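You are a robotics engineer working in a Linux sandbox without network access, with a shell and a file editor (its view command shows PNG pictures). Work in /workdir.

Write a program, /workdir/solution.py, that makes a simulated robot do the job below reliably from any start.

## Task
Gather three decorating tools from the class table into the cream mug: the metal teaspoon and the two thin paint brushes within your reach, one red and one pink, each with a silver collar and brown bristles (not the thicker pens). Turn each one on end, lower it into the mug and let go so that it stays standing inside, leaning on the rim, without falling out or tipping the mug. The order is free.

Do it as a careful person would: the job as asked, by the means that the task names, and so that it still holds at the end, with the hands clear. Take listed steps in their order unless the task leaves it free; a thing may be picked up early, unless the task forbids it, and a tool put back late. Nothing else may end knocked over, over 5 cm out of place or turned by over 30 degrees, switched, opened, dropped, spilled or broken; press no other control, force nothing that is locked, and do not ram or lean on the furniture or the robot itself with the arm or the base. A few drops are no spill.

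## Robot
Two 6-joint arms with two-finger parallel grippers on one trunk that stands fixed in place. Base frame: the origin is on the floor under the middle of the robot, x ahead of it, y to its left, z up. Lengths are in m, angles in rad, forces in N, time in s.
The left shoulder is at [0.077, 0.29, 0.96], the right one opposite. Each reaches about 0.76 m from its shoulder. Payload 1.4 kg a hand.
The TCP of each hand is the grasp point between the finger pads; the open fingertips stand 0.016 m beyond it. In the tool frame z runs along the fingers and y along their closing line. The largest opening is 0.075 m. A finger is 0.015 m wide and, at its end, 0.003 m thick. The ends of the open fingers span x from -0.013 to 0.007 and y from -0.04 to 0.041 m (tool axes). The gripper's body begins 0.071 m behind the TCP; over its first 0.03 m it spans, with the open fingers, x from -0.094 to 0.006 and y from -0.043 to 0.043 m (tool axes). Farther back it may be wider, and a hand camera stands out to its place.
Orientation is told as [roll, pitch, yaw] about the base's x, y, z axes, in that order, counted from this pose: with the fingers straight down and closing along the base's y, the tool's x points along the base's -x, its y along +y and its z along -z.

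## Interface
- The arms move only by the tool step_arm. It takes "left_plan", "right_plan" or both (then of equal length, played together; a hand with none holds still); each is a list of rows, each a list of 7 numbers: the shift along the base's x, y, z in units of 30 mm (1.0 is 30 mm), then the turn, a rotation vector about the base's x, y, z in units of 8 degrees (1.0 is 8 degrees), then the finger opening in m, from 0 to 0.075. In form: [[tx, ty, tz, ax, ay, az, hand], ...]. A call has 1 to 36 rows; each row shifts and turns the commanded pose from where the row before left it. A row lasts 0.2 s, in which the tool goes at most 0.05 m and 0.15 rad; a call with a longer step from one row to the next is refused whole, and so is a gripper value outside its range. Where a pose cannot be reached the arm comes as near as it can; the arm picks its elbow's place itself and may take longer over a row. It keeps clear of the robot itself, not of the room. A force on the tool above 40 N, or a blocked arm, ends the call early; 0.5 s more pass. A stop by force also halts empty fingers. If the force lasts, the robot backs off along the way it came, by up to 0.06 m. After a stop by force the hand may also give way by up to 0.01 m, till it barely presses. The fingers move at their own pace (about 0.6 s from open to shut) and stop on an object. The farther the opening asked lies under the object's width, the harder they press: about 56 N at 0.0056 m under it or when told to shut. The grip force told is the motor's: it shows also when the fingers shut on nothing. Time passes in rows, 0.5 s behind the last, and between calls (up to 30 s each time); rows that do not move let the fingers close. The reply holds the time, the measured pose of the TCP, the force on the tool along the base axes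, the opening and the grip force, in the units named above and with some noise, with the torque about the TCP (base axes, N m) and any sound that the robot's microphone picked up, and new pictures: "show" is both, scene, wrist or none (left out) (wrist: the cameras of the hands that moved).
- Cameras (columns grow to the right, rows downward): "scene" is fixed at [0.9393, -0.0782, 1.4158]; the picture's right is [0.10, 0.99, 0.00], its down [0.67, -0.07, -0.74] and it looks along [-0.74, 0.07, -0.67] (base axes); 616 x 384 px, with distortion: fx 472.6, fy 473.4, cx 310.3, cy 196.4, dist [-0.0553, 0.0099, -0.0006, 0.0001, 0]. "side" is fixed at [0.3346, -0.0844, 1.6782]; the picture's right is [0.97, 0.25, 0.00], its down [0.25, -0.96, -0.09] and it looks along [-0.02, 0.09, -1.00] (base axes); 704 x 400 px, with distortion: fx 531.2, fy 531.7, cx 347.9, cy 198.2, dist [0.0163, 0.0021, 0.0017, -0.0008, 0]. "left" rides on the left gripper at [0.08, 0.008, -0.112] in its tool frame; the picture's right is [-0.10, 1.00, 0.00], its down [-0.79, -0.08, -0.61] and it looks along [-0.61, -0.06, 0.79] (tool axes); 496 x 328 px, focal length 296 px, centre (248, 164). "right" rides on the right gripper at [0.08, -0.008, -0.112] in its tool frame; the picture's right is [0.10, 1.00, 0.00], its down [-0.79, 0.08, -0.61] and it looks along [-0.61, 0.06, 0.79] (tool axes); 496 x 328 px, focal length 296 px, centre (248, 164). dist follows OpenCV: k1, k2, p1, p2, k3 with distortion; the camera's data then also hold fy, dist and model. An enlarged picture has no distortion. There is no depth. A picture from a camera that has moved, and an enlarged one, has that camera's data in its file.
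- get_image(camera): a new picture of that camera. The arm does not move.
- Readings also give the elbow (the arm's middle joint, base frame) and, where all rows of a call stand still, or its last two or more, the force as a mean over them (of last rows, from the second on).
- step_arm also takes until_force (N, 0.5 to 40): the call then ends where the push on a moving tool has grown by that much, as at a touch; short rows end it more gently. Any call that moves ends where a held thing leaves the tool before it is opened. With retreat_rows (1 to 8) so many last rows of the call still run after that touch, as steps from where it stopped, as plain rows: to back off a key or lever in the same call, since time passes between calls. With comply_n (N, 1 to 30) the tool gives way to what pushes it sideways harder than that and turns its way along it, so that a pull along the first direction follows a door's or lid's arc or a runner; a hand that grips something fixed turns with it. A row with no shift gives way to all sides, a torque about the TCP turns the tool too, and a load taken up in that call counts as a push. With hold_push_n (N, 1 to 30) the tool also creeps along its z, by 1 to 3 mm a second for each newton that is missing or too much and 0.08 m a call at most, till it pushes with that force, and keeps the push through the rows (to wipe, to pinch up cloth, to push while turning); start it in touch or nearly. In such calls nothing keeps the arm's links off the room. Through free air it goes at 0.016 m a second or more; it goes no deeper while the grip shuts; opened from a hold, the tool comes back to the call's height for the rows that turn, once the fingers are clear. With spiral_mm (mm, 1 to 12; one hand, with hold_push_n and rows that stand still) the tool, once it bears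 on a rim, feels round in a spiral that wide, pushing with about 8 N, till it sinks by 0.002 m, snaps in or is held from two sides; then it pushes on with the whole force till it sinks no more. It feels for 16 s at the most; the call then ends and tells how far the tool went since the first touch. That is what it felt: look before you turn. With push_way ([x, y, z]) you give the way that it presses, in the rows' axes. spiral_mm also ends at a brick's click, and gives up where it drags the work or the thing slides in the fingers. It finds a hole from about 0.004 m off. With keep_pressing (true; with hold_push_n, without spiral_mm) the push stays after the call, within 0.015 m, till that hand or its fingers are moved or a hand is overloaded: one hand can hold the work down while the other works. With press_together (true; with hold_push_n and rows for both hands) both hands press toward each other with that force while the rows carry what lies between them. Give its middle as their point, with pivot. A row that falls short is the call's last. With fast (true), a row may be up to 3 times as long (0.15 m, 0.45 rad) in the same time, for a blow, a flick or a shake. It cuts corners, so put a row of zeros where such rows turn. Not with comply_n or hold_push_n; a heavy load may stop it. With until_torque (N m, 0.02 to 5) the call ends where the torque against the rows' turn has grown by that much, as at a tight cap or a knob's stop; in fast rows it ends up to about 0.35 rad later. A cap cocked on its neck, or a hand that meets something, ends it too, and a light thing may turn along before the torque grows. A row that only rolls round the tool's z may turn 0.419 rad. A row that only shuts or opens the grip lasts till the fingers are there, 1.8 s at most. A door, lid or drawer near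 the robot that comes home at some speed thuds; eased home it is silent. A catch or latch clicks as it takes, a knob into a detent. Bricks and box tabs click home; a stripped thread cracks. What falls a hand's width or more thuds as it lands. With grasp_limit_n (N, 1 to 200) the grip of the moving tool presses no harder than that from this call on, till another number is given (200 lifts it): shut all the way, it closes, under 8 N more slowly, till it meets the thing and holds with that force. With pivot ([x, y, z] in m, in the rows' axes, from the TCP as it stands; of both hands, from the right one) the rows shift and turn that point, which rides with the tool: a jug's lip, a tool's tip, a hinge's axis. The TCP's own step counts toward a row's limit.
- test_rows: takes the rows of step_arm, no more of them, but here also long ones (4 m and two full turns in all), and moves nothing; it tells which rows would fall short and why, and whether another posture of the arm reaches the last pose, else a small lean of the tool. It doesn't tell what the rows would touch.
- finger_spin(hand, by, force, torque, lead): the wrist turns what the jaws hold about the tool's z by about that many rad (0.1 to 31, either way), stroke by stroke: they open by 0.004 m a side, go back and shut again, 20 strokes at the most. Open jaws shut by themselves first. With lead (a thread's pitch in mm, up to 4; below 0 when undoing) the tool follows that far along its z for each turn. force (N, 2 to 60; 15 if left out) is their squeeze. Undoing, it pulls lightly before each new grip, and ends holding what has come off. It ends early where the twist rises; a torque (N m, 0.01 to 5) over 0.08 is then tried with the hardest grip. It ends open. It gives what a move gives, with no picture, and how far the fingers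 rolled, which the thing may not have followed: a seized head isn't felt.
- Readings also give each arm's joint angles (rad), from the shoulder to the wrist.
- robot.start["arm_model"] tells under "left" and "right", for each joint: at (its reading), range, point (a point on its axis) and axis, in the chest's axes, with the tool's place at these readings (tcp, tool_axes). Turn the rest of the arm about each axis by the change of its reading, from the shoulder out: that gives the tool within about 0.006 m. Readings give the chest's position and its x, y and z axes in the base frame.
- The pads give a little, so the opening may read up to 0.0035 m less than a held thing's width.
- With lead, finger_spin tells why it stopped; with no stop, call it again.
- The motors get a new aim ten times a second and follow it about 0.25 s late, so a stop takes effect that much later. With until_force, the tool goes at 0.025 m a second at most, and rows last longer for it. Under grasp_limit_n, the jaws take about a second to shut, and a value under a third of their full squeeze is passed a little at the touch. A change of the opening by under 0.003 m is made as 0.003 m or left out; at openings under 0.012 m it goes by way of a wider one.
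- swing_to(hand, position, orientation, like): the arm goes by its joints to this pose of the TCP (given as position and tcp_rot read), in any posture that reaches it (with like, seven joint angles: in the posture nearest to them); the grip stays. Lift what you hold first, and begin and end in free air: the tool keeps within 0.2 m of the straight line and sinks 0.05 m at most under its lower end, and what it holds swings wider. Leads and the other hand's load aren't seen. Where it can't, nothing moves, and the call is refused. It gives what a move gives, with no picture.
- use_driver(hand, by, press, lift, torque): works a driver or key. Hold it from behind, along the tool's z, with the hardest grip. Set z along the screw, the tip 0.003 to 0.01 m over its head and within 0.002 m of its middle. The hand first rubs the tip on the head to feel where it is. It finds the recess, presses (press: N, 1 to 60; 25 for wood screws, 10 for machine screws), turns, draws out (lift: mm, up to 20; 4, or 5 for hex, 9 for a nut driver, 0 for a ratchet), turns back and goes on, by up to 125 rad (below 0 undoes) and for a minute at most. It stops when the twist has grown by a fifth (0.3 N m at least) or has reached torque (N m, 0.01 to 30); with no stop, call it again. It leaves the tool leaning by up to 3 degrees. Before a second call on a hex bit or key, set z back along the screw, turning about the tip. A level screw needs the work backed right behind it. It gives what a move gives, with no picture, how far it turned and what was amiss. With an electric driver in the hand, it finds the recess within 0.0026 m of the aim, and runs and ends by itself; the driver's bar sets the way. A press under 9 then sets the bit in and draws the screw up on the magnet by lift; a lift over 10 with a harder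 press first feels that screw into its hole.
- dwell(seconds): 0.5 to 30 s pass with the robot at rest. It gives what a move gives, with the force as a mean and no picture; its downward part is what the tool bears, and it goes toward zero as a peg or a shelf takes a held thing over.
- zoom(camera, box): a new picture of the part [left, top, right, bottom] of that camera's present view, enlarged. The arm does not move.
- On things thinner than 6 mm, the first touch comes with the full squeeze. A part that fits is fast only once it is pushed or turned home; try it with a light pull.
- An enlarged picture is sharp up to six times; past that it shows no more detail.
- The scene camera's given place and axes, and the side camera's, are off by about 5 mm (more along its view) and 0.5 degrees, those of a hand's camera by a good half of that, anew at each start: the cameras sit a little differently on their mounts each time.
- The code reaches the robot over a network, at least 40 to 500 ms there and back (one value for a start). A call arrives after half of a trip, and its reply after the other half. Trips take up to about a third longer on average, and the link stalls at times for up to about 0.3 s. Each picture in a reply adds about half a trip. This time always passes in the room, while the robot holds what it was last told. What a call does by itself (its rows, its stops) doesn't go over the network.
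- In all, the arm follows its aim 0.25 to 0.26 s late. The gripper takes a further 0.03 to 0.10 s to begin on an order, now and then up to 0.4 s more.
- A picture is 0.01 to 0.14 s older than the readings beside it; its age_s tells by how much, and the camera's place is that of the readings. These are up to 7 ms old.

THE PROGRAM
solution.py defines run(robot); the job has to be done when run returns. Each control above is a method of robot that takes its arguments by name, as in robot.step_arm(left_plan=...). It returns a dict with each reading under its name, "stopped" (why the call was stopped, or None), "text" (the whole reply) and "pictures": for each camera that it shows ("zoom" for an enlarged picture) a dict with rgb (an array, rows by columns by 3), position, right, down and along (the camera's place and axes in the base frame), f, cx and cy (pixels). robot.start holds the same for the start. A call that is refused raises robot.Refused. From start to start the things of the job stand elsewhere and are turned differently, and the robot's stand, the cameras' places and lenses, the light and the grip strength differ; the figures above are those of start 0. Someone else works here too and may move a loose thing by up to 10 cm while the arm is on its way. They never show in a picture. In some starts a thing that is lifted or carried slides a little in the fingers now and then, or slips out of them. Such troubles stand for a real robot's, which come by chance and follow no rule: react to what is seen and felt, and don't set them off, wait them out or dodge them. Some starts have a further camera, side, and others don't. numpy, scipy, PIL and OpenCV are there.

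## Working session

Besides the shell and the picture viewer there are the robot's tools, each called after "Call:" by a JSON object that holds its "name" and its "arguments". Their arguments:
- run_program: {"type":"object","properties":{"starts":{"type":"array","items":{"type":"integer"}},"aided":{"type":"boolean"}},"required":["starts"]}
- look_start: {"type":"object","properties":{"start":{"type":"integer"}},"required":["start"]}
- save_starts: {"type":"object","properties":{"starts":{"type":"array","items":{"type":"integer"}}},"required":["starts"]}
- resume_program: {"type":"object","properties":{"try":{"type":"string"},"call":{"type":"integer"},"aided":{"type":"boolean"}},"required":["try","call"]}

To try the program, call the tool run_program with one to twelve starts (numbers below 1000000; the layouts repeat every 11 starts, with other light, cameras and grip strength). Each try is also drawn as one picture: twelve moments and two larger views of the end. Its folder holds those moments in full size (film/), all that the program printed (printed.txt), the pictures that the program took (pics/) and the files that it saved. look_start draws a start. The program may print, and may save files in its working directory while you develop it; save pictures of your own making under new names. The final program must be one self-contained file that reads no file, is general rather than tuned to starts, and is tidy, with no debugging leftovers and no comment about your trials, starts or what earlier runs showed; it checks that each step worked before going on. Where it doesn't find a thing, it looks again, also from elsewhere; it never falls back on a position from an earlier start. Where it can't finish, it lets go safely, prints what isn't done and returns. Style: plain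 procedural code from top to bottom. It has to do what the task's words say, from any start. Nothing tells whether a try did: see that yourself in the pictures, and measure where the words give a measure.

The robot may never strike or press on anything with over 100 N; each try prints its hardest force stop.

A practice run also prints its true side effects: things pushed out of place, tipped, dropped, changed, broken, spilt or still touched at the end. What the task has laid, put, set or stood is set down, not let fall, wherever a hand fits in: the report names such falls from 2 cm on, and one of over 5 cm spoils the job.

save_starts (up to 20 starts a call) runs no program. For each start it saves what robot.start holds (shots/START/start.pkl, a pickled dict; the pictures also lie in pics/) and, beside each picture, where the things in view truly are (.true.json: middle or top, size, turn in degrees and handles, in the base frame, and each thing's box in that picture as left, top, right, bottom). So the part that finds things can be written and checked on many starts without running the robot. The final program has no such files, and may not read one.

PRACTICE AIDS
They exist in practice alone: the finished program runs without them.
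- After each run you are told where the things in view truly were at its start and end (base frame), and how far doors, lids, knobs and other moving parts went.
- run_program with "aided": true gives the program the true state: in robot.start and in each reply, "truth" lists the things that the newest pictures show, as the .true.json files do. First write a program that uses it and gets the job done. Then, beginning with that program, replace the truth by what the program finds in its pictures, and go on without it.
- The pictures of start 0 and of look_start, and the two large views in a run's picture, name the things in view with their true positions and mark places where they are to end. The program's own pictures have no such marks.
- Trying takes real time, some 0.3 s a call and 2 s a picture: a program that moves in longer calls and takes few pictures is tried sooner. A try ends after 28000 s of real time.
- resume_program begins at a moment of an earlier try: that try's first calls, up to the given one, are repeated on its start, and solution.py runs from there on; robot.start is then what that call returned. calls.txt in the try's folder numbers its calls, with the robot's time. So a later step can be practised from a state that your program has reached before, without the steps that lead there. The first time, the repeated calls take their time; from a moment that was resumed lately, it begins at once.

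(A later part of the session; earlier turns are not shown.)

Call:
{"name": "run_program", "arguments": {"starts": [0,1,2,3,4,5,6,7,8,9,10,11], "aided": true}}

```text
start 0: the program ran to its end; ended at 61 s after 29 calls; force stops 0; side effects: none; picture: runs/006_start0/film.png
truly, at the start (base frame, m): paint brush middle [0.29, 0.136, 0.733], turned 59.0 degrees; desk mug top [0.428, -0.025, 0.739], turned 20.0 degrees; paint brush middle [0.397, 0.128, 0.733], turned 47.0 degrees; teaspoon middle [0.532, -0.138, 0.739], turned 7.0 degrees; mug middle [0.445, -0.019, 0.779], turned 20.0 degrees; dusting pouch middle [0.335, 0.353, 0.78], turned 125.0 degrees; fluted pastry cutter middle [0.391, 0.312, 0.748], turned 45.0 degrees; large round pastry cutter middle [0.469, 0.266, 0.745], turned 45.0 degrees; cornflour pot middle [0.335, 0.353, 0.749], turned 45.0 degrees; work mat middle [0.537, -0.066, 0.731], turned 45.0 degrees; white paper sheet middle [0.142, 0.323, 0.73], its own corners [[0.17, 0.166, 0.73], [0.3, 0.304, 0.73], [0.115, 0.48, 0.73], [-0.015, 0.342, 0.73]], 100% lying open; dusting pouch middle [0.617, 0.152, 0.774], turned 85.0 degrees; glass ramekin middle [0.557, 0.303, 0.749], turned 45.0 degrees; buttercream tub lid middle [0.467, 0.424, 0.772], turned 145.0 degrees; plain cupcake middle [0.257, 0.462, 0.763], turned -68.0 degrees; cornflour pot middle [0.617, 0.152, 0.749], turned 45.0 degrees
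truly, at the end (base frame, m): paint brush middle [0.29, 0.136, 0.733], turned 59.0 degrees; desk mug top [0.428, -0.025, 0.739], turned 20.0 degrees; paint brush middle [0.397, 0.128, 0.733], turned 47.0 degrees; teaspoon middle [0.532, -0.138, 0.739], turned 7.0 degrees; cupcake box lid middle [0.266, 0.518, 0.793], turned to -0.0 degrees (shut 0.0, open 125.0); plain cupcake middle [0.202, 0.519, 0.763], turned 138.0 degrees; plain cupcake middle [0.259, 0.574, 0.763], turned -145.0 degrees; cupcake box middle [0.258, 0.518, 0.765], turned 44.0 degrees; plain cupcake middle [0.257, 0.462, 0.763], turned -68.0 degrees; plain cupcake middle [0.314, 0.517, 0.763], turned 9.0 degrees; large mint fondant bag middle [0.011, 0.677, 0.74], turned 135.0 degrees; wooden rolling pin middle [0.001, 0.473, 0.743], turned 49.0 degrees; dusting pouch middle [0.335, 0.353, 0.78], turned 125.0 degrees; mobile phone middle [-0.075, 0.508, 0.734], turned 49.0 degrees; white paper sheet middle [0.142, 0.323, 0.73], its own corners [[0.17, 0.166, 0.73], [0.3, 0.304, 0.73], [0.115, 0.48, 0.73], [-0.015, 0.342, 0.73]], 100% lying open; gel pen middle [0.463, 0.605, 0.735], turned 37.0 degrees
truly, parts that move: cupcake box lid turns from 0 (shut) to 125 (open) degrees: -0 at the start, -0 to -0 on the way, -0 at the end
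left True 1.21 miss [ 0.8  0.4 -2.4  5.7 -2.1  0.6] [ 0.4  0.1 -0.7  4.4 -3.2 -0.1] [ 1.3  0.2 -0.5  2.5  2.9 -2.7] [-2.6  3.4 -0.5 -7.6  1.7  2.8]
left True 0.89 miss [-0.5 -0.5  0.1  0.7 -0.3 -0.9] [ 0.1 -0.2 -0.7  4.8 -3.2 -0. ] [ 1.5  1.5  0.3  4.2 -1.3 -2. ] [-1.4  4.4 -2.  -8.8  4.3  4.1]
left True 1.03 miss [-0.1  0.6 -0.1  0.1  0.6  0.3] [-0.3  0.  -1.   5.2 -2.7  0.4] [-2.8  1.5  0.3  4.5 -2.3 -2.2] [ -3.6   3.4   1.2 -11.2   4.9   5.8]
True [-2.6  2.  -0.1  3.3 -2.6 -3.4]
right False 0.55 miss [-0.  -1.   1.  -0.7  0.5  0.4] [0. 0. 0. 0. 0. 0.] [0. 0. 0. 0. 0. 0.] [ -3.4   3.3   1.5 -12.4   5.4   5.8]
right True 0.98 miss [ 0.4  0.6 -0.8  4.2  1.4 -0.3] [ 0.4  0.4 -0.1  3.7  1.2  1.2] [ 0.4  1.1 -0.5 -4.3  1.  -2.1] [ -5.4   2.9  -2.3 -15.5   3.3   5.9]
right True 0.85 miss [-0.1  0.5  2.1 -2.3 -0.5 -0.1] [0.4 0.6 0.5 2.6 0.6 0.7] [ 4.9  2.7 -0.2 -4.3 -0.  -0.5] [ -5.9   4.1  -0.4 -14.4   5.6   3.7]
True [ 5.4  0.8  0.  -1.8  0.5  2.3]
cpu 5.9

start 1: the program ran to its end; ended at 66 s after 29 calls; force stops 0; side effects: none; picture: runs/006_start1/film.png
truly, at the start (base frame, m): paint brush middle [0.306, 0.213, 0.733], turned 7.0 degrees; desk mug top [0.346, -0.035, 0.738], turned 122.0 degrees; paint brush middle [0.409, 0.127, 0.733], turned -107.0 degrees; teaspoon middle [0.517, -0.127, 0.739], turned 119.0 degrees; mug middle [0.335, -0.018, 0.778], turned 122.0 degrees; dusting pouch middle [0.335, 0.353, 0.78], turned 125.0 degrees; fluted pastry cutter middle [0.391, 0.312, 0.748], turned 45.0 degrees; cornflour pot middle [0.335, 0.353, 0.749], turned 45.0 degrees; large round pastry cutter middle [0.469, 0.266, 0.745], turned 45.0 degrees; white paper sheet middle [0.142, 0.323, 0.73], its own corners [[0.17, 0.166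, 0.73], [0.3, 0.304, 0.73], [0.115, 0.48, 0.73], [-0.015, 0.342, 0.73]], 100% lying open; plain cupcake middle [0.257, 0.462, 0.763], turned -68.0 degrees; work mat middle [0.537, -0.066, 0.731], turned 45.0 degrees; buttercream tub lid middle [0.467, 0.424, 0.772], turned 145.0 degrees; glass ramekin middle [0.557, 0.303, 0.749], turned 45.0 degrees; dusting pouch middle [0.617, 0.152, 0.774], turned 85.0 degrees; buttercream tub middle [0.467, 0.424, 0.751], turned 145.0 degrees
truly, at the end (base frame, m): paint brush middle [0.306, 0.213, 0.733], turned 7.0 degrees; desk mug top [0.346, -0.035, 0.738], turned 122.0 degrees; paint brush middle [0.409, 0.127, 0.733], turned -107.0 degrees; teaspoon middle [0.517, -0.127, 0.739], turned 119.0 degrees; cupcake box lid middle [0.266, 0.518, 0.793], turned to -0.0 degrees (shut 0.0, open 125.0); plain cupcake middle [0.202, 0.519, 0.763], turned 138.0 degrees; plain cupcake middle [0.259, 0.574, 0.763], turned -145.0 degrees; cupcake box middle [0.258, 0.518, 0.765], turned 44.0 degrees; plain cupcake middle [0.257, 0.462, 0.763], turned -68.0 degrees; plain cupcake middle [0.314, 0.517, 0.763], turned 9.0 degrees; large mint fondant bag middle [0.011, 0.677, 0.74], turned 135.0 degrees; wooden rolling pin middle [0.001, 0.473, 0.743], turned 49.0 degrees; mobile phone middle [-0.075, 0.508, 0.734], turned 49.0 degrees; wine glass photo prop middle [0.056, 0.84, 0.732], turned 36.0 degrees; dusting pouch middle [-0.018, 0.842, 0.776], turned 165.0 degrees; dusting pouch middle [0.335, 0.353, 0.78], turned 125.0 degrees
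truly, parts that move: cupcake box lid turns from 0 (shut) to 125 (open) degrees: -0 at the start, -0 to -0 on the way, -0 at the end
left True 0.96 miss [ 0.2 -0.3 -0.1  0.7 -0.   1.1] [ 0.1  0.1 -0.1  0.5 -0.   0.6] [ 0.3 -0.  -0.3  0.2  0.8 -0.3] [ 4.8 -3.7 -1.2 -1.4  1.   0.8]
left True 1.16 miss [ 0.1 -0.1  0.6 -0.6 -0.3 -1.6] [ 0.1 -0.  -0.1  0.2 -0.2 -0. ] [ 1.8 -0.9  0.1 -0.2 -0.9  0. ] [ 3.  -3.6 -2.8 -1.9  1.7  1.6]
left True 0.91 miss [-0.2  0.2  0.3  0.1  0.1  0.3] [ 0.  -0.3  0.1  0.7  0.   0.2] [ 0.3 -0.8 -0.2 -1.   0.3  0.2] [ 3.3 -4.4 -1.9 -2.5  1.9  2.3]
True [ 0.8 -0.7 -1.9 -3.2  0.   4. ]
right True 1.01 miss [-0.4  0.8 -0.7  3.7 -1.9  3. ] [-0.6  1.2 -0.2  3.8 -2.7  3.3] [ 2.7  0.2 -2.3 -3.2  7.2 -4. ] [  2.4  -5.6  -7.6 -12.2   2.7  -2.9]
right True 1.08 miss [-0.6  1.8 -0.9  0.5  1.1 -0.7] [-1.3  1.1 -0.2  3.6 -2.1  3.8] [ 4.8  4.3 -1.3  2.9  1.7 -1.3] [  2.1  -5.2  -9.  -14.8   3.5  -5. ]
right True 1.04 miss [-0.8  0.2 -1.2  1.2 -2.5  1.1] [-1.8  1.1  0.3  2.8 -3.2  4.5] [ 7.8  4.4 -1.4  2.2  1.5  1.2] [  1.1  -4.3  -8.2 -15.8   6.3  -7.6]
True [ 7.7  4.8 -0.9  1.9  1.8  0.8]
cpu 6.6

start 2: the program ran to its end; ended at 49 s after 29 calls; force stops 0; side effects: none; picture: runs/006_start2/film.png
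truly, at the start (base frame, m): paint brush middle [0.64, 0.14, 0.733], turned 89.0 degrees; paint brush middle [0.535, 0.17, 0.733], turned -156.0 degrees; teaspoon middle [0.346, -0.149, 0.739], turned -173.0 degrees; work mat middle [0.429, -0.113, 0.731], turned -45.0 degrees; mug middle [0.461, 0.009, 0.779], turned -45.0 degrees; wooden rolling pin middle [0.517, -0.204, 0.743], turned 35.0 degrees; yellow fondant bag middle [0.55, -0.294, 0.74], turned -43.0 degrees; dusting pouch middle [0.647, -0.192, 0.774], turned -5.0 degrees; cornflour pot middle [0.647, -0.192, 0.749], turned -45.0 degrees
truly, at the end (base frame, m): paint brush middle [0.64, 0.14, 0.733], turned 89.0 degrees; paint brush middle [0.535, 0.17, 0.733], turned -156.0 degrees; teaspoon middle [0.346, -0.149, 0.739], turned -173.0 degrees; plain cupcake box lid middle [0.395, -0.567, 0.857], turned to 147.7 degrees (shut 0.0, open 125.0); plain cupcake middle [0.356, -0.681, 0.763], turned -49.0 degrees; plain cupcake middle [0.352, -0.76, 0.763], turned 105.0 degrees; plain cupcake box middle [0.394, -0.722, 0.765], turned -3.0 degrees; plain cupcake middle [0.435, -0.685, 0.763], turned 27.0 degrees; plain cupcake middle [0.431, -0.764, 0.763], turned -179.0 degrees
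truly, parts that move: plain cupcake box lid turns from 0 (shut) to 125 (open) degrees: 143.2 at the start, 143.2 to 147.7 on the way, 147.7 at the end
left True 1.14 miss [-0.1 -1.3  1.   1.1 -1.9 -0.9] [-0.3 -0.1  0.   1.4 -2.1 -1.1] [-0.1  0.6  0.4 -0.9 -0.5 -0.4] [ 1.1  0.5 -0.6  0.1  2.  -0.7]
left True 0.9 miss [ 0.2  2.1 -1.2  0.5  1.1 -0.5] [-0.4  0.  -0.2  1.4 -1.8 -1.1] [ 0.2  2.2  0.7  0.3 -1.8 -1. ] [ 0.5  0.1 -1.2 -1.8  2.5 -1.4]
left True 1.01 miss [-0.3 -0.7 -0.8  0.1 -0.7  0.2] [-0.3  0.   0.   1.  -1.6 -1.2] [ 0.6  4.   0.7  0.1 -2.2 -1.4] [ 0.1 -1.1 -1.2 -3.1  2.4 -1.3]
True [ 0.9  4.5  0.8  1.4 -2.6 -2.9]
right True 0.97 miss [-0.4 -0.6  2.2 -5.2 -0.3  3.7] [ 0.2 -0.5  1.3 -4.4  0.   2.8] [-1.6  0.6  0.3 -0.4 -5.4  3.4] [-0.2  2.5  6.   0.3  5.3  0.8]
right True 0.97 miss [ 1.   0.2 -0.3  0.3 -0.1 -0.6] [ 1.1 -0.6  1.8 -4.8  0.3  2.8] [-3.1  0.5 -1.  -3.6  2.   1.6] [-0.   2.7 15.   0.3  7.8 -1.1]
right True 0.98 miss [ 0.3  0.2  0.5 -0.7 -0.3 -1.1] [ 1.4 -0.9  2.2 -5.3  0.   1.7] [ 0.9  2.1 -0.9 -5.4  2.4  1.8] [-1.2  5.6 13.3  2.9  9.8 -4.2]
True [ 0.8  1.1 -1.1 -5.5  1.9  7.6]
cpu 6.4

start 3: the program ran to its end; ended at 66 s after 29 calls; force stops 0; side effects: none; picture: runs/006_start3/film.png
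truly, at the start (base frame, m): paint brush middle [0.515, 0.319, 0.733], turned 16.0 degrees; desk mug top [0.504, 0.002, 0.739], turned -91.0 degrees; paint brush middle [0.522, 0.15, 0.733], turned -166.0 degrees; teaspoon middle [0.581, -0.177, 0.739], turned -172.0 degrees; mug middle [0.504, -0.016, 0.779], turned -91.0 degrees; work mat middle [0.583, -0.076, 0.731], turned 0.0 degrees; wooden rolling pin middle [0.71, -0.079, 0.743], turned 80.0 degrees; white paper sheet middle [0.579, 0.478, 0.73], its own corners [[0.487, 0.348, 0.73], [0.677, 0.353, 0.73], [0.671, 0.608, 0.73], [0.481, 0.603, 0.73]], 100% lying open
truly, at the end (base frame, m): paint brush middle [0.515, 0.319, 0.733], turned 16.0 degrees; desk mug top [0.504, 0.002, 0.739], turned -91.0 degrees; paint brush middle [0.522, 0.15, 0.733], turned -166.0 degrees; teaspoon middle [0.581, -0.177, 0.739], turned -172.0 degrees
truly, parts that move: cupcake box lid turns from 0 (shut) to 125 (open) degrees: -0 at the start, -0 to -0 on the way, -0 at the end; plain cupcake box lid turns from 0 (shut) to 125 (open) degrees: 143.2 at the start, 143.2 to 143.2 on the way, 143.2 at the end
left True 0.93 miss [ 0.4  0.3 -1.1  0.4  1.8 -0.2] [ 0.2  0.5  0.2 -0.6  1.4 -0.1] [ 0.  -0.2 -0.1  0.4  0.6  1. ] [ 0.8 -1.2  1.3 -1.8 -1.2  1.2]
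left True 0.91 miss [-0.4  1.6 -0.9  1.  -0.1 -0.9] [ 0.1  0.4  0.  -0.1  1.6 -0.5] [-1.   1.3 -0.4  0.4  2.3  0.3] [-1.  -1.1  0.7 -2.3 -0.9  0.5]
left True 1.04 miss [-0.4 -1.1 -0.3  0.5 -1.3  0.6] [ 0.2  0.2 -0.   0.1  1.8 -0.6] [-1.7  2.4 -0.4  0.1  2.7  1. ] [-1.2 -2.   0.3 -2.9 -0.6  1.2]
True [-1.6  2.3 -1.1 -1.1  2.3  4.7]
right True 1.09 miss [ 0.2 -0.4  2.3 -2.4  2.  -2.3] [ 0.1  0.5  0.4 -0.4  1.6 -2.4] [-0.7 -0.   0.9  0.8 -1.4  1.5] [-1.4 -2.1  1.2 -3.  -0.5  0.4]
right True 0.88 miss [ 0.5  1.2 -1.   1.1  0.3 -1.8] [ 0.3  0.4  0.3 -0.3  1.5 -2.8] [-0.6 -0.3  0.8 -0.5 -0.6  1.1] [-1.3 -2.   1.  -3.  -0.8  0.4]
right True 0.79 miss [-0.7 -0.6 -1.6  1.6 -1.8  1. ] [ 0.1  0.   0.4  0.1  1.4 -2.3] [ 0.3 -0.5  0.6 -0.5  0.6  3.5] [-3.2  0.3  0.3 -0.9  1.2 -0.5]
True [ 0.2 -0.1  1.2 -1.4  0.8  4.4]
cpu 6.1

start 4: the program ran to its end; ended at 53 s after 29 calls; force stops 0; side effects: none; picture: runs/006_start4/film.png
truly, at the start (base frame, m): paint brush middle [0.298, 0.215, 0.733], turned 13.0 degrees; desk mug top [0.427, -0.043, 0.739], turned 70.0 degrees; paint brush middle [0.372, 0.072, 0.733], turned 51.0 degrees; teaspoon middle [0.523, -0.142, 0.739], turned -66.0 degrees; mug middle [0.433, -0.026, 0.779], turned 70.0 degrees; fluted pastry cutter middle [0.391, 0.312, 0.748], turned 45.0 degrees; large round pastry cutter middle [0.469, 0.266, 0.745], turned 45.0 degrees; dusting pouch middle [0.335, 0.353, 0.78], turned 125.0 degrees; cornflour pot middle [0.335, 0.353, 0.749], turned 45.0 degrees; work mat middle [0.537, -0.066, 0.731], turned 45.0 degrees; dusting pouch middle [0.617, 0.152, 0.774], turned 85.0 degrees; glass ramekin middle [0.557, 0.303, 0.749], turned 45.0 degrees; buttercream tub lid middle [0.467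, 0.424, 0.772], turned 145.0 degrees; cornflour pot middle [0.617, 0.152, 0.749], turned 45.0 degrees; white paper sheet middle [0.142, 0.323, 0.73], its own corners [[0.17, 0.166, 0.73], [0.3, 0.304, 0.73], [0.115, 0.48, 0.73], [-0.015, 0.342, 0.73]], 100% lying open; buttercream tub middle [0.467, 0.424, 0.751], turned 145.0 degrees
truly, at the end (base frame, m): paint brush middle [0.298, 0.215, 0.733], turned 13.0 degrees; desk mug top [0.427, -0.043, 0.739], turned 70.0 degrees; paint brush middle [0.372, 0.072, 0.733], turned 51.0 degrees; teaspoon middle [0.523, -0.142, 0.739], turned -66.0 degrees; cupcake box lid middle [0.266, 0.518, 0.793], turned to -0.0 degrees (shut 0.0, open 125.0); plain cupcake middle [0.202, 0.519, 0.763], turned 138.0 degrees; plain cupcake middle [0.259, 0.574, 0.763], turned -145.0 degrees; cupcake box middle [0.258, 0.518, 0.765], turned 44.0 degrees; plain cupcake middle [0.257, 0.462, 0.763], turned -68.0 degrees; plain cupcake middle [0.314, 0.517, 0.763], turned 9.0 degrees; large mint fondant bag middle [0.011, 0.677, 0.74], turned 135.0 degrees; wooden rolling pin middle [0.001, 0.473, 0.743], turned 49.0 degrees; mobile phone middle [-0.075, 0.508, 0.734], turned 49.0 degrees; dusting pouch middle [0.335, 0.353, 0.78], turned 125.0 degrees; white paper sheet middle [0.142, 0.323, 0.73], its own corners [[0.17, 0.166, 0.73], [0.3, 0.304, 0.73], [0.115, 0.48, 0.73], [-0.015, 0.342, 0.73]], 100% lying open; gel pen middle [0.463, 0.605, 0.735], turned 37.0 degrees
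truly, parts that move: cupcake box lid turns from 0 (shut) to 125 (open) degrees: -0 at the start, -0 to -0 on the way, -0 at the end
left True 1.06 miss [ 0.5  0.8 -0.6  1.3 -1.1 -0.2] [ 0.  -0.  -0.3  1.6 -1.4 -0.4] [ 0.4  0.1 -0.1  0.5  0.9 -1.2] [-2.4 -6.  -0.9 -2.   1.1 -0.1]
left True 0.98 miss [-0.3 -0.6 -0.2  0.5 -0.5 -1.1] [ 0.1 -0.2 -0.4  1.5 -1.4 -0.8] [ 1.8 -0.5  0.2 -0.8 -0.5 -1.2] [-3.3 -6.5 -1.1 -3.6  1.3  1. ]
left True 0.77 miss [-0.4  0.5  0.  -0.3  0.7  0.2] [-0.1 -0.1 -0.6  1.8 -0.7 -0.8] [-1.7  1.3  0.2 -1.2 -0.5 -2. ] [-6.1 -7.4  0.  -5.6  1.6  1.4]
True [-2.4  1.6  2.9 -2.1 -0.1 -2.5]
right True 1.03 miss [ 0.6 -1.6 -0.  -0.5  2.8 -0.7] [ 0.9 -1.   0.1 -0.6  2.6 -1.2] [-1.3 -0.6  1.2  3.6 -4.9  1.9] [-6.2 -6.9  4.1 -2.7  2.1  3.3]
right False 0.19 miss [ 0.1  1.3 -0.1 -0.2  0.3 -1.2] [ 0.9 -1.   0.1 -0.6  2.6 -1.2] [-1.3 -0.6  1.2  3.6 -4.9  1.9] [-6.2 -6.9  4.1 -2.7  2.1  3.3]
right False 0.17 miss [-0.4  0.2 -1.   1.  -1.1  0.7] [ 0.9 -1.   0.1 -0.6  2.6 -1.2] [-1.3 -0.6  1.2  3.6 -4.9  1.9] [-6.2 -6.9  4.1 -2.7  2.1  3.3]
True [-2.7 -2.3  1.1 -1.3 -1.  -0.3]
cpu 4.6

start 5: the program ran to its end; ended at 55 s after 29 calls; force stops 0; side effects: none; picture: runs/006_start5/film.png
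truly, at the start (base frame, m): paint brush middle [0.339, 0.177, 0.733], turned 56.0 degrees; desk mug top [0.531, -0.013, 0.739], turned -118.0 degrees; paint brush middle [0.474, 0.175, 0.733], turned -70.0 degrees; teaspoon middle [0.646, -0.146, 0.739], turned -175.0 degrees; dusting pouch middle [0.406, 0.353, 0.78], turned 125.0 degrees; fluted pastry cutter middle [0.462, 0.312, 0.748], turned 45.0 degrees; cornflour pot middle [0.406, 0.353, 0.749], turned 45.0 degrees; large round pastry cutter middle [0.54, 0.267, 0.745], turned 45.0 degrees; white paper sheet middle [0.213, 0.323, 0.73], its own corners [[0.24, 0.166, 0.73], [0.371, 0.304, 0.73], [0.186, 0.48, 0.73], [0.055, 0.342, 0.73]], 100% lying open; mug middle [0.523, -0.029, 0.779], turned -118.0 degrees; plain cupcake middle [0.327, 0.462, 0.763], turned -68.0 degrees; buttercream tub lid middle [0.538, 0.425, 0.772], turned 145.0 degrees; glass ramekin middle [0.627, 0.304, 0.749], turned 45.0 degrees; buttercream tub middle [0.538, 0.425, 0.751], turned 145.0 degrees; dusting pouch middle [0.687, 0.152, 0.774], turned 85.0 degrees; cupcake box lid middle [0.336, 0.518, 0.793], turned to -0.0 degrees (shut 0.0, open 125.0)
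truly, at the end (base frame, m): paint brush middle [0.339, 0.177, 0.733], turned 56.0 degrees; desk mug top [0.531, -0.013, 0.739], turned -118.0 degrees; paint brush middle [0.474, 0.175, 0.733], turned -70.0 degrees; teaspoon middle [0.646, -0.146, 0.739], turned -175.0 degrees; plain cupcake middle [0.273, 0.519, 0.763], turned 138.0 degrees; cupcake box lid middle [0.336, 0.518, 0.793], turned to -0.0 degrees (shut 0.0, open 125.0); plain cupcake middle [0.33, 0.574, 0.763], turned -145.0 degrees; wooden rolling pin middle [0.071, 0.473, 0.743], turned 49.0 degrees; cupcake box middle [0.329, 0.518, 0.765], turned 44.0 degrees; plain cupcake middle [0.327, 0.462, 0.763], turned -68.0 degrees; mobile phone middle [-0.005, 0.508, 0.734], turned 49.0 degrees; plain cupcake middle [0.384, 0.517, 0.763], turned 9.0 degrees; white paper sheet middle [0.213, 0.323, 0.73], its own corners [[0.24, 0.166, 0.73], [0.371, 0.304, 0.73], [0.186, 0.48, 0.73], [0.055, 0.342, 0.73]], 100% lying open; dusting pouch middle [0.406, 0.353, 0.78], turned 125.0 degrees; cornflour pot middle [0.406, 0.353, 0.749], turned 45.0 degrees; gel pen middle [0.533, 0.606, 0.735], turned 37.0 degrees
truly, parts that move: cupcake box lid turns from 0 (shut) to 125 (open) degrees: -0 at the start, -0 to -0 on the way, -0 at the end
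left True 1.07 miss [ 0.5 -0.2 -1.2  3.7 -1.3  0.7] [ 0.4  0.1  0.   2.9 -2.  -0.3] [ 0.6  0.4  0.   2.2  0.6 -0.2] [  0.  -13.9   0.4  -3.8  -2.5   2.6]
left True 1.16 miss [-0.1 -0.4  1.  -0.8  0.1 -1.8] [ 0.3 -0.2  0.2  2.7 -2.2 -0.8] [ 1.8  0.2  0.4  3.9 -0.8  1.4] [  0.4 -14.8  -1.9  -3.5  -1.1   2.7]
left True 0.95 miss [-0.7  0.9  0.1 -0.1  0.3  0.9] [-0.1 -0.2  0.2  3.3 -2.  -0.3] [-0.7 -1.7  0.3  4.2 -0.9  1.4] [ -0.8 -15.3  -0.5  -5.6  -0.7   3.7]
True [ 0.9 -1.6 -1.3  2.8  0.5  2.8]
right False 0.19 miss [-0.2 -2.4  4.5 -3.  -0.9  0.8] [0. 0. 0. 0. 0. 0.] [0. 0. 0. 0. 0. 0.] [ -0.9 -15.6   2.   -7.2  -1.    3.5]
right True 1.25 miss [ 1.4 -2.3  1.2 -3.   2.3  1. ] [ 1.1 -1.9  0.2 -2.1  1.2  1.6] [ 1.  -4.  -1.6 17.5  5.1 -0.6] [  1.4 -15.1  16.9  -4.    8.5   3.1]
right True 1.37 miss [ 0.1  0.1  1.3 -1.1  0.2  0.3] [ 1.1 -2.4  0.6 -2.3  1.1  2.1] [ 3.4 -2.7 -1.5 16.   4.3  2.8] [  1.8 -15.5  20.7  -0.7  11.5   7. ]
True [ 4.  -7.5  0.6  3.1 -2.   0.2]
cpu 6.4

start 6: the program ran to its end; ended at 61 s after 29 calls; force stops 0; side effects: none; picture: runs/006_start6/film.png
truly, at the start (base frame, m): paint brush middle [0.47, 0.178, 0.733], turned 14.0 degrees; desk mug top [0.454, -0.161, 0.739], turned 146.0 degrees; paint brush middle [0.527, 0.034, 0.733], turned 40.0 degrees; teaspoon middle [0.454, -0.271, 0.739], turned 164.0 degrees; mug middle [0.439, -0.151, 0.779], turned 146.0 degrees; work mat middle [0.483, -0.176, 0.731], turned 0.0 degrees; white paper sheet middle [0.479, 0.378, 0.73], its own corners [[0.387, 0.248, 0.73], [0.577, 0.253, 0.73], [0.571, 0.508, 0.73], [0.381, 0.503, 0.73]], 100% lying open; wooden rolling pin middle [0.485, 0.584, 0.743], turned 4.0 degrees; mobile phone middle [0.456, 0.662, 0.734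], turned 4.0 degrees; wooden rolling pin middle [0.61, -0.179, 0.743], turned 80.0 degrees; yellow fondant bag middle [0.697, -0.219, 0.74], turned 2.0 degrees; plain cupcake middle [0.66, 0.474, 0.763], turned 93.0 degrees; plain cupcake middle [0.658, 0.395, 0.763], turned -113.0 degrees; dusting pouch middle [0.694, -0.078, 0.774], turned 40.0 degrees; dusting pouch middle [0.637, 0.263, 0.78], turned 80.0 degrees
truly, at the end (base frame, m): paint brush middle [0.47, 0.178, 0.733], turned 14.0 degrees; desk mug top [0.454, -0.161, 0.739], turned 146.0 degrees; paint brush middle [0.527, 0.034, 0.733], turned 40.0 degrees; teaspoon middle [0.454, -0.271, 0.739], turned 164.0 degrees; mobile phone middle [0.456, 0.662, 0.734], turned 4.0 degrees; wooden rolling pin middle [0.485, 0.584, 0.743], turned 4.0 degrees
truly, parts that move: plain cupcake box lid turns from 0 (shut) to 125 (open) degrees: 143.2 at the start, 143.2 to 143.2 on the way, 143.2 at the end
left True 1.09 miss [ 0.3 -0.3 -1.1 -1.3  0.   3.7] [-0.2 -0.9 -0.3 -1.1 -0.5  3.6] [-0.1  0.  -0.7 -1.4 -1.5 -1.3] [-6.3 -8.2 -5.3  5.3  1.2 -3.6]
left True 1.08 miss [-0.4  1.5 -0.5  0.4  0.3 -1.3] [-0.2 -0.8 -0.3 -1.5 -0.4  3.3] [ 1.1  0.5 -0.7  1.  -1.  -0.6] [-7.7 -8.8 -7.7  6.1  2.3 -4.3]
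left True 1.09 miss [-0.3 -0.1 -1.4  1.  -1.4  0.4] [-0.2 -0.6 -0.4 -2.  -0.5  3.1] [ 1.7  1.3 -0.6  1.3 -1.6 -1.3] [-9.2 -7.9 -8.7  6.3  2.9 -5.4]
True [ 1.5  1.4 -0.4  1.3 -1.7 -4.6]
right True 1.03 miss [ 0.5 -0.2  0.8 -1.   1.3 -0.9] [ 0.4  0.4 -0.4  0.2  0.8 -0.8] [ 0.5 -0.3 -0.3  1.8  2.7  0.2] [-10.3  -7.5 -11.7   4.7   0.2  -4.3]
right True 0.83 miss [-0.2  1.8 -2.   1.7 -0.1 -1.1] [-0.1  0.9 -1.   0.9  0.8 -0.7] [0.6 2.4 0.1 3.6 0.1 0.4] [-10.4  -7.3 -15.7   1.7  -0.8  -5.5]
right True 1.02 miss [-0.6 -1.5  0.6 -0.3 -0.9  1. ] [-0.1  1.  -0.9  1.   1.1 -0.5] [0.  2.8 0.1 3.5 0.2 0.8] [-10.6  -8.1 -15.1   1.3  -1.2  -4.5]
True [0.8 4.5 0.3 0.6 0.8 2.3]
cpu 6.6

start 7: the program ran to its end; ended at 54 s after 29 calls; force stops 0; side effects: none; picture: runs/006_start7/film.png
truly, at the start (base frame, m): paint brush middle [0.556, 0.253, 0.733], turned 173.0 degrees; desk mug top [0.525, -0.045, 0.739], turned -106.0 degrees; paint brush middle [0.531, 0.138, 0.733], turned 44.0 degrees; teaspoon middle [0.564, -0.322, 0.738], turned -79.0 degrees; mug middle [0.52, -0.062, 0.779], turned -106.0 degrees; work mat middle [0.583, -0.126, 0.731], turned 0.0 degrees; wooden rolling pin middle [0.585, 0.634, 0.743], turned 4.0 degrees; white paper sheet middle [0.579, 0.428, 0.73], its own corners [[0.487, 0.298, 0.73], [0.677, 0.303, 0.73], [0.671, 0.558, 0.73], [0.481, 0.553, 0.73]], 100% lying open; mobile phone middle [0.556, 0.712, 0.734], turned 4.0 degrees; wooden rolling pin middle [0.71, -0.129, 0.743], turned 80.0 degrees; mobile phone middle [0.549, 0.852, 0.734], turned -1.0 degrees
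truly, at the end (base frame, m): paint brush middle [0.556, 0.253, 0.733], turned 173.0 degrees; desk mug top [0.525, -0.045, 0.739], turned -106.0 degrees; paint brush middle [0.531, 0.138, 0.733], turned 44.0 degrees; teaspoon middle [0.564, -0.322, 0.738], turned -79.0 degrees
truly, parts that move: cupcake box lid turns from 0 (shut) to 125 (open) degrees: -0 at the start, -0 to -0 on the way, -0 at the end; plain cupcake box lid turns from 0 (shut) to 125 (open) degrees: 143.2 at the start, 143.2 to 143.2 on the way, 143.2 at the end
left True 1.02 miss [ 0.1 -0.9 -0.  -2.  -2.3  3.5] [-0.1 -0.4 -0.3 -2.  -2.8  3.5] [-0.1  0.7 -0.8 -1.5 -0.6 -0.8] [-3.5 -5.3  1.8  2.8  2.8 -0.4]
left True 0.9 miss [ 0.   1.7 -0.6  0.3 -0.1 -1.2] [-0.2 -0.4 -0.2 -2.4 -3.   3.1] [ 1.3  0.7 -1.   1.6  0.6  0.1] [-2.7 -7.2  2.1  4.9  4.7 -0.9]
left True 0.97 miss [-0.3 -0.5 -2.3  2.1 -1.4  0.4] [-0.1 -0.5 -0.2 -2.4 -2.9  3.1] [ 1.1  1.5 -1.   1.2  0.7  0.5] [-3.  -7.5  1.7  5.2  5.5 -1. ]
True [ 0.7  1.5  0.4  0.9  1.3 -2.2]
right True 1.09 miss [ 0.1 -0.   0.4 -2.2 -0.8  1.6] [ 0.5  0.5 -0.1 -2.  -0.7  0.4] [-0.1  0.4 -0.3  1.4  0.8  1.6] [-2.6 -8.  -3.2  5.3  4.3  0.5]
right True 1.22 miss [-0.   1.7 -1.8  1.4  0.6 -1.5] [ 0.3  0.6 -0.9 -0.9 -0.3  0.3] [ 0.6  4.1  0.3 -3.5 -1.4  1.5] [-2.6 -6.5 -8.7  5.9  4.2  2.5]
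right True 0.77 miss [-0.6 -0.9 -0.1  0.4 -1.5  0.5] [ 0.2  0.6 -0.9 -0.9 -0.5  0.3] [ 1.4  3.7  0.2 -3.7 -1.   2.3] [-2.9 -6.5 -8.2  5.8  4.4  2.5]
True [ 1.7  3.9  0.6 -4.5  0.3  2.9]
cpu 6.3

start 8: the program ran to its end; ended at 54 s after 29 calls; force stops 0; side effects: none; picture: runs/006_start8/film.png
truly, at the start (base frame, m): paint brush middle [0.262, 0.193, 0.733], turned 60.0 degrees; desk mug top [0.417, -0.061, 0.739], turned 134.0 degrees; paint brush middle [0.37, 0.17, 0.733], turned -177.0 degrees; teaspoon middle [0.575, -0.1, 0.739], turned 65.0 degrees; mug middle [0.405, -0.048, 0.779], turned 134.0 degrees; dusting pouch middle [0.335, 0.353, 0.78], turned 125.0 degrees; fluted pastry cutter middle [0.391, 0.312, 0.748], turned 45.0 degrees; cornflour pot middle [0.335, 0.353, 0.749], turned 45.0 degrees; large round pastry cutter middle [0.469, 0.267, 0.745], turned 45.0 degrees; work mat middle [0.537, -0.066, 0.731], turned 45.0 degrees; buttercream tub lid middle [0.467, 0.425, 0.772], turned 145.0 degrees; white paper sheet middle [0.142, 0.323, 0.73], its own corners [[0.17, 0.166, 0.73], [0.3, 0.304, 0.73], [0.115, 0.48, 0.73], [-0.016, 0.342, 0.73]], 100% lying open; glass ramekin middle [0.557, 0.304, 0.749], turned 45.0 degrees; plain cupcake middle [0.257, 0.462, 0.763], turned -68.0 degrees; buttercream tub middle [0.467, 0.425, 0.751], turned 145.0 degrees; dusting pouch middle [0.617, 0.152, 0.774], turned 85.0 degrees
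truly, at the end (base frame, m): paint brush middle [0.262, 0.193, 0.733], turned 60.0 degrees; desk mug top [0.417, -0.061, 0.739], turned 134.0 degrees; paint brush middle [0.37, 0.17, 0.733], turned -177.0 degrees; teaspoon middle [0.575, -0.1, 0.739], turned 65.0 degrees; cupcake box lid middle [0.266, 0.518, 0.793], turned to -0.0 degrees (shut 0.0, open 125.0); plain cupcake middle [0.202, 0.519, 0.763], turned 138.0 degrees; plain cupcake middle [0.259, 0.574, 0.763], turned -145.0 degrees; cupcake box middle [0.258, 0.518, 0.765], turned 44.0 degrees; plain cupcake middle [0.257, 0.462, 0.763], turned -68.0 degrees; large mint fondant bag middle [0.011, 0.677, 0.74], turned 135.0 degrees; wooden rolling pin middle [0.001, 0.473, 0.743], turned 49.0 degrees; mobile phone middle [-0.075, 0.508, 0.734], turned 49.0 degrees; dusting pouch middle [0.335, 0.353, 0.78], turned 125.0 degrees; wine glass photo prop middle [0.056, 0.84, 0.732], turned 36.0 degrees; bottle photo prop middle [0.306, 0.82, 0.732], turned 41.0 degrees; dusting pouch middle [-0.018, 0.842, 0.776], turned 165.0 degrees
truly, parts that move: cupcake box lid turns from 0 (shut) to 125 (open) degrees: -0 at the start, -0 to -0 on the way, -0 at the end
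left True 1.1 miss [-0.5  1.4 -1.4  3.4 -0.2  3.5] [ 0.3  0.1 -0.4  3.1 -0.3  1.5] [ 0.9 -0.2 -0.6  0.8  1.4 -2.1] [-1.2  1.8  0.6 -3.1  1.3 -0.1]
left True 0.93 miss [-0.3 -1.4  0.3  1.2 -0.6 -1. ] [ 0.2 -0.1 -0.3  3.4 -0.4  1. ] [ 1.5 -0.  -0.7  1.4  1.7 -2.2] [-2.1  2.1 -0.  -3.4  1.9  1.2]
left True 1.03 miss [-0.9  0.5 -0.   0.2 -0.3  0.7] [-0.1 -0.  -0.4  4.  -0.   1.5] [-1.8 -0.5 -0.8  1.6  1.9 -2.3] [-2.6  0.3  3.3 -4.8  2.5  2.7]
True [-2.8 -0.2  1.5 -0.4  2.  -0.9]
right True 0.9 miss [ 0.4 -0.7 -0.4  2.   1.7 -0.6] [ 0.1 -0.1  0.2  1.8  1.2 -0.2] [ 0.  -0.4  0.2  0.3 -0.9 -0.1] [-2.6  0.3  4.5 -5.6  3.5  1.9]
right True 1.07 miss [ 1.   0.7  1.2 -0.9  1.8 -2. ] [ 0.7 -0.5  0.7  1.7  2.4 -0.9] [ 1.6  1.4 -0.4  2.6  3.  -0.7] [-2.8 -0.4  7.3 -1.9  3.9  3.3]
right True 1.05 miss [-1.   0.1 -2.   1.6 -2.6  1.6] [ 0.4 -0.1  0.7  1.4  1.   0.1] [ 7.1 -3.2 -0.5  3.9  2.7 -0.9] [-2.4 -1.4  7.9 -3.1  5.2  2.7]
True [ 7.5 -3.2 -1.9 -0.5  2.1  0.6]
cpu 6.5

start 9: the program ran to its end; ended at 60 s after 29 calls; force stops 0; side effects: none; picture: runs/006_start9/film.png
truly, at the start (base frame, m): paint brush middle [0.492, 0.172, 0.733], turned -28.0 degrees; desk mug top [0.521, -0.108, 0.739], turned 3.0 degrees; paint brush middle [0.585, 0.023, 0.733], turned -161.0 degrees; teaspoon middle [0.627, -0.235, 0.739], turned 88.0 degrees; mug middle [0.539, -0.107, 0.779], turned 3.0 degrees; work mat middle [0.583, -0.176, 0.731], turned 0.0 degrees; wooden rolling pin middle [0.585, 0.584, 0.743], turned 4.0 degrees; mobile phone middle [0.556, 0.662, 0.734], turned 4.0 degrees; white paper sheet middle [0.579, 0.378, 0.73], its own corners [[0.487, 0.248, 0.73], [0.677, 0.253, 0.73], [0.671, 0.508, 0.73], [0.481, 0.503, 0.73]], 100% lying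 open; wooden rolling pin middle [0.71, -0.179, 0.743], turned 80.0 degrees; mobile phone middle [0.549, 0.802, 0.734], turned -1.0 degrees
truly, at the end (base frame, m): paint brush middle [0.492, 0.172, 0.733], turned -28.0 degrees; desk mug top [0.521, -0.108, 0.739], turned 3.0 degrees; paint brush middle [0.585, 0.023, 0.733], turned -161.0 degrees; teaspoon middle [0.627, -0.235, 0.739], turned 88.0 degrees; mobile phone middle [0.556, 0.662, 0.734], turned 4.0 degrees
truly, parts that move: plain cupcake box lid turns from 0 (shut) to 125 (open) degrees: 143.2 at the start, 143.2 to 143.2 on the way, 143.2 at the end
left True 1.11 miss [-0.2 -0.8 -0.4  0.7 -3.  -1.8] [-0.2 -0.4 -0.6  0.8 -3.4 -2.3] [ 0.7  0.4  0.1  1.3  2.8 -1.6] [ 5.4  0.3 -0.4 -4.7  4.5  1. ]
left True 0.98 miss [ 0.3  1.6 -1.4  1.4  0.5 -1.6] [-0.1 -0.4 -0.8  1.2 -3.3 -2.4] [-0.   1.4  0.   1.7  3.2 -1.9] [ 5.8 -1.  -0.2 -6.2  4.9  0.9]
left True 0.96 miss [-0.6 -0.5 -0.2  0.5 -1.   1. ] [-0.3  0.2 -0.7  0.9 -3.1 -2.1] [-2.5 -1.3  0.3  2.6  1.1 -4.9] [ 4.3 -0.   2.1 -7.7  5.2 -1.5]
True [-2.2 -0.9  0.8 -0.5  1.9 -1.1]
right True 1.15 miss [-0.1 -1.2  2.1 -1.6 -2.2 -2.4] [ 0.1  0.1  0.  -0.8 -1.2 -2.7] [-0.2  0.1  0.6  1.   0.7  0.2] [ 2.6 -0.1  3.6 -9.6  7.4 -7.4]
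right True 0.94 miss [ 0.5  1.1  0.5 -0.9  1.3 -0.5] [ 0.4  0.1  0.  -0.7 -0.9 -2.8] [-0.5  1.2  0.8 -1.   0.2  1. ] [ 3.1 -0.4  4.7 -8.7  7.1 -6.6]
right True 1.48 miss [-0.3  0.9 -2.8  1.8 -1.2  0. ] [ 0.4  0.4  0.1 -0.9 -1.4 -2.7] [ 1.4 -1.7  0.8  0.2 -0.2  0.1] [ 3.5 -0.3  3.7 -9.9  6.6 -7.7]
True [ 1.3 -1.9 -0.9 -1.7  2.   3.1]
cpu 7.1

start 10: the program ran to its end; ended at 54 s after 29 calls; force stops 0; side effects: none; picture: runs/006_start10/film.png
truly, at the start (base frame, m): paint brush middle [0.412, 0.157, 0.733], turned 178.0 degrees; paint brush middle [0.424, -0.008, 0.733], turned 32.0 degrees; teaspoon middle [0.485, -0.291, 0.739], turned 84.0 degrees; mug middle [0.368, -0.172, 0.779], turned 118.0 degrees; work mat middle [0.433, -0.226, 0.731], turned 0.0 degrees; white paper sheet middle [0.429, 0.328, 0.73], its own corners [[0.337, 0.198, 0.73], [0.527, 0.203, 0.73], [0.521, 0.458, 0.73], [0.331, 0.453, 0.73]], 100% lying open; wooden rolling pin middle [0.435, 0.534, 0.743], turned 4.0 degrees; wooden rolling pin middle [0.56, -0.229, 0.743], turned 80.0 degrees; mobile phone middle [0.406, 0.612, 0.734], turned 4.0 degrees; yellow fondant bag middle [0.647, -0.269, 0.74], turned 2.0 degrees; dusting pouch middle [0.644, -0.128, 0.774], turned 40.0 degrees; plain cupcake middle [0.61, 0.424, 0.763], turned 93.0 degrees; plain cupcake middle [0.608, 0.345, 0.763], turned -113.0 degrees; cornflour pot middle [0.644, -0.128, 0.749], turned 0.0 degrees; cupcake box lid middle [0.654, 0.379, 0.793], turned to -0.0 degrees (shut 0.0, open 125.0); dusting pouch middle [0.587, 0.213, 0.78], turned 80.0 degrees
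truly, at the end (base frame, m): paint brush middle [0.412, 0.157, 0.733], turned 178.0 degrees; paint brush middle [0.424, -0.008, 0.733], turned 32.0 degrees; teaspoon middle [0.485, -0.291, 0.739], turned 84.0 degrees; wooden rolling pin middle [0.435, 0.534, 0.743], turned 4.0 degrees; white paper sheet middle [0.429, 0.328, 0.73], its own corners [[0.337, 0.198, 0.73], [0.527, 0.203, 0.73], [0.521, 0.458, 0.73], [0.331, 0.453, 0.73]], 100% lying open
truly, parts that move: cupcake box lid turns from 0 (shut) to 125 (open) degrees: -0 at the start, -0 to -0 on the way, -0 at the end; plain cupcake box lid turns from 0 (shut) to 125 (open) degrees: 143.2 at the start, 143.2 to 143.2 on the way, 143.2 at the end
left True 1.04 miss [ 0.2 -0.2  0.   2.7 -1.  -2.2] [ 0.1  0.5 -0.2  2.3 -1.9 -2.6] [ 0.6  0.3  0.3  1.6  2.3 -0.4] [ 1.4  5.3 -1.2 -5.5  2.5  2.4]
left True 1.03 miss [-0.5  1.5 -1.1  1.4  0.3 -0.6] [-0.1  0.4 -0.4  2.8 -1.4 -2.7] [ 2.1  2.5  0.9  1.3 -1.1 -0.4] [ 0.2  7.2 -1.4 -7.8  4.5  3.7]
left True 0.76 miss [-0.7 -0.7 -1.3  1.  -1.2  0.9] [-0.3  0.4 -0.5  2.9 -1.3 -2.5] [ 0.7  1.9  0.9  1.8 -1.3 -0.5] [-1.7  7.  -1.  -9.3  5.6  4. ]
True [ 1.   2.1  2.2 -0.7 -0.9  2.1]
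right True 0.97 miss [-0.  -1.2  1.4 -0.5  0.9 -0.8] [-0.1 -0.6  0.5  0.3  0.5 -0.9] [-0.8 -0.   0.9 -0.1 -3.7  0.4] [-1.3  6.2  4.2 -9.3  7.9  1.7]
right False 0.19 miss [-0.2  1.5 -0.6  0.7 -0.2 -0.3] [-0.1 -0.6  0.5  0.3  0.5 -0.9] [-0.8 -0.   0.9 -0.1 -3.7  0.4] [-1.3  6.2  4.2 -9.3  7.9  1.7]
right False 0.16 miss [-0.8 -1.  -1.2  1.1 -1.9  1.1] [-0.1 -0.6  0.5  0.3  0.5 -0.9] [-0.8 -0.   0.9 -0.1 -3.7  0.4] [-1.3  6.2  4.2 -9.3  7.9  1.7]
True [-1.1  0.1 -1.8 -0.   0.7  1.4]
cpu 4.6

start 11: the program ran to its end; ended at 61 s after 29 calls; force stops 0; side effects: none; picture: runs/006_start11/film.png
truly, at the start (base frame, m): paint brush middle [0.29, 0.136, 0.733], turned 59.0 degrees; desk mug top [0.428, -0.025, 0.739], turned 20.0 degrees; paint brush middle [0.397, 0.128, 0.733], turned 47.0 degrees; teaspoon middle [0.532, -0.138, 0.739], turned 7.0 degrees; mug middle [0.445, -0.019, 0.779], turned 20.0 degrees; dusting pouch middle [0.335, 0.353, 0.78], turned 125.0 degrees; fluted pastry cutter middle [0.391, 0.312, 0.748], turned 45.0 degrees; large round pastry cutter middle [0.469, 0.266, 0.745], turned 45.0 degrees; cornflour pot middle [0.335, 0.353, 0.749], turned 45.0 degrees; work mat middle [0.537, -0.066, 0.731], turned 45.0 degrees; buttercream tub lid middle [0.467, 0.424, 0.772], turned 145.0 degrees; glass ramekin middle [0.557, 0.303, 0.749], turned 45.0 degrees; white paper sheet middle [0.142, 0.323, 0.73], its own corners [[0.17, 0.166, 0.73], [0.3, 0.304, 0.73], [0.115, 0.48, 0.73], [-0.015, 0.342, 0.73]], 100% lying open; buttercream tub middle [0.467, 0.424, 0.751], turned 145.0 degrees; dusting pouch middle [0.617, 0.152, 0.774], turned 85.0 degrees; cornflour pot middle [0.617, 0.152, 0.749], turned 45.0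 degrees
truly, at the end (base frame, m): paint brush middle [0.29, 0.136, 0.733], turned 59.0 degrees; desk mug top [0.428, -0.025, 0.739], turned 20.0 degrees; paint brush middle [0.397, 0.128, 0.733], turned 47.0 degrees; teaspoon middle [0.532, -0.138, 0.739], turned 7.0 degrees; cupcake box lid middle [0.266, 0.518, 0.793], turned to -0.0 degrees (shut 0.0, open 125.0); plain cupcake middle [0.202, 0.519, 0.763], turned 138.0 degrees; plain cupcake middle [0.259, 0.574, 0.763], turned -145.0 degrees; cupcake box middle [0.258, 0.518, 0.765], turned 44.0 degrees; plain cupcake middle [0.314, 0.517, 0.763], turned 9.0 degrees; large mint fondant bag middle [0.011, 0.677, 0.74], turned 135.0 degrees; wooden rolling pin middle [0.001, 0.473, 0.743], turned 49.0 degrees; dusting pouch middle [0.335, 0.353, 0.78], turned 125.0 degrees; mobile phone middle [-0.075, 0.508, 0.734], turned 49.0 degrees; wine glass photo prop middle [0.056, 0.84, 0.732], turned 36.0 degrees; bottle photo prop middle [0.306, 0.82, 0.732], turned 41.0 degrees; white paper sheet middle [0.142, 0.323, 0.73], its own corners [[0.17, 0.166, 0.73], [0.3, 0.304, 0.73], [0.115, 0.48, 0.73], [-0.015, 0.342, 0.73]], 100% lying open
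truly, parts that move: cupcake box lid turns from 0 (shut) to 125 (open) degrees: -0 at the start, -0 to -0 on the way, -0 at the end
left True 1.13 miss [ 0.1  0.7 -0.6  3.8 -2.2  0.5] [ 0.2  0.9  0.1  3.  -3.1 -0.3] [ 0.8  0.8 -0.3  0.8  2.1 -0.4] [-0.4  2.2 -0.6 -4.7  1.9  4.1]
left True 0.91 miss [-0.2 -0.4 -0.4  0.7 -0.2 -0.9] [ 0.   0.4  0.1  3.5 -3.2 -0.4] [ 1.2  1.4  0.2 -0.6 -0.8 -0.3] [ 1.   2.7 -0.1 -6.2  2.6  5.9]
left True 1.08 miss [-0.4  0.1  0.7  0.   0.6  0.6] [-0.4  0.3  0.1  4.1 -2.6  0. ] [-3.1  1.6  0.1 -0.7 -0.8  0.1] [-0.7  1.4  2.6 -8.4  3.6  8.1]
True [-3.2  2.4  1.8 -4.4 -0.   5.2]
right True 1.03 miss [ 0.9 -1.2  1.8  0.6  3.5  1. ] [ 1.  -0.2  0.7  1.5  3.3  0.7] [-0.7 -0.7  0.6  2.6 -4.5  2. ] [-0.2  1.5  5.2 -7.6  3.7  7.4]
right True 0.94 miss [ 1.   1.  -0.4  0.8  0.8 -1.8] [1.7 0.8 0.3 2.5 3.4 0.2] [-2.   0.8  0.1 -3.4 -0.2 -1.5] [-0.8  1.8  3.5 -8.6  0.4  8.1]
right True 0.82 miss [-0.2 -0.   1.8 -1.2 -0.5 -0.5] [ 1.5  0.1  1.   2.1  2.9 -0.3] [ 2.4  0.  -0.3 -4.4  1.9  0.9] [-1.5  2.6  4.3 -7.8  2.9  6.6]
True [ 0.6 -0.   0.4 -5.5  0.3  6. ]
cpu 6.3
```

```bash
cd /workdir && ls runs/006_start4 runs/006_start4/pics && cat runs/006_start4/calls.txt | cut -c1-150
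```

```text
runs/006_start4:
cal.pkl
calls.txt
film
film.png
log.pkl
pics
printed.txt
solution.py

runs/006_start4/pics:
000_left.json
000_left.png
000_right.json
000_right.png
000_scene.json
000_scene.png
000_side.json
000_side.png
004_zoom.json
004_zoom.png
005_zoom.json
005_zoom.png
006_zoom.json
006_zoom.png
007_zoom.json
007_zoom.png
008_zoom.json
008_zoom.png
009_zoom.json
009_zoom.png
010_zoom.json
010_zoom.png
011_zoom.json
011_zoom.png
012_zoom.json
012_zoom.png
015_left.json
015_left.png
018_left.json
018_left.png
021_left.json
021_left.png
025_right.json
025_right.png
028_right.json
028_right.png
030_right.json
030_right.png
034_zoom.json
034_zoom.png
035_zoom.json
035_zoom.png
036_zoom.json
036_zoom.png
037_zoom.json
037_zoom.png
1 3.6 s step_arm
2 7.4 s step_arm
3 7.5 s zoom
4 7.7 s zoom
5 7.8 s zoom
6 8.0 s zoom
7 8.1 s zoom
8 8.3 s zoom
9 8.4 s zoom
10 8.6 s zoom
11 8.8 s zoom
12 14.8 s step_arm
13 15.6 s step_arm
14 19.9 s step_arm
15 20.7 s step_arm
16 25.4 s step_arm
17 26.2 s step_arm
18 32.1 s step_arm
19 35.7 s step_arm
20 36.5 s step_arm
21 41.0 s step_arm
22 41.8 s step_arm
23 45.6 s step_arm
24 46.5 s step_arm
25 52.7 s step_arm
26 52.8 s zoom
27 53.0 s zoom
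28 53.1 s zoom
29 53.3 s zoom
```

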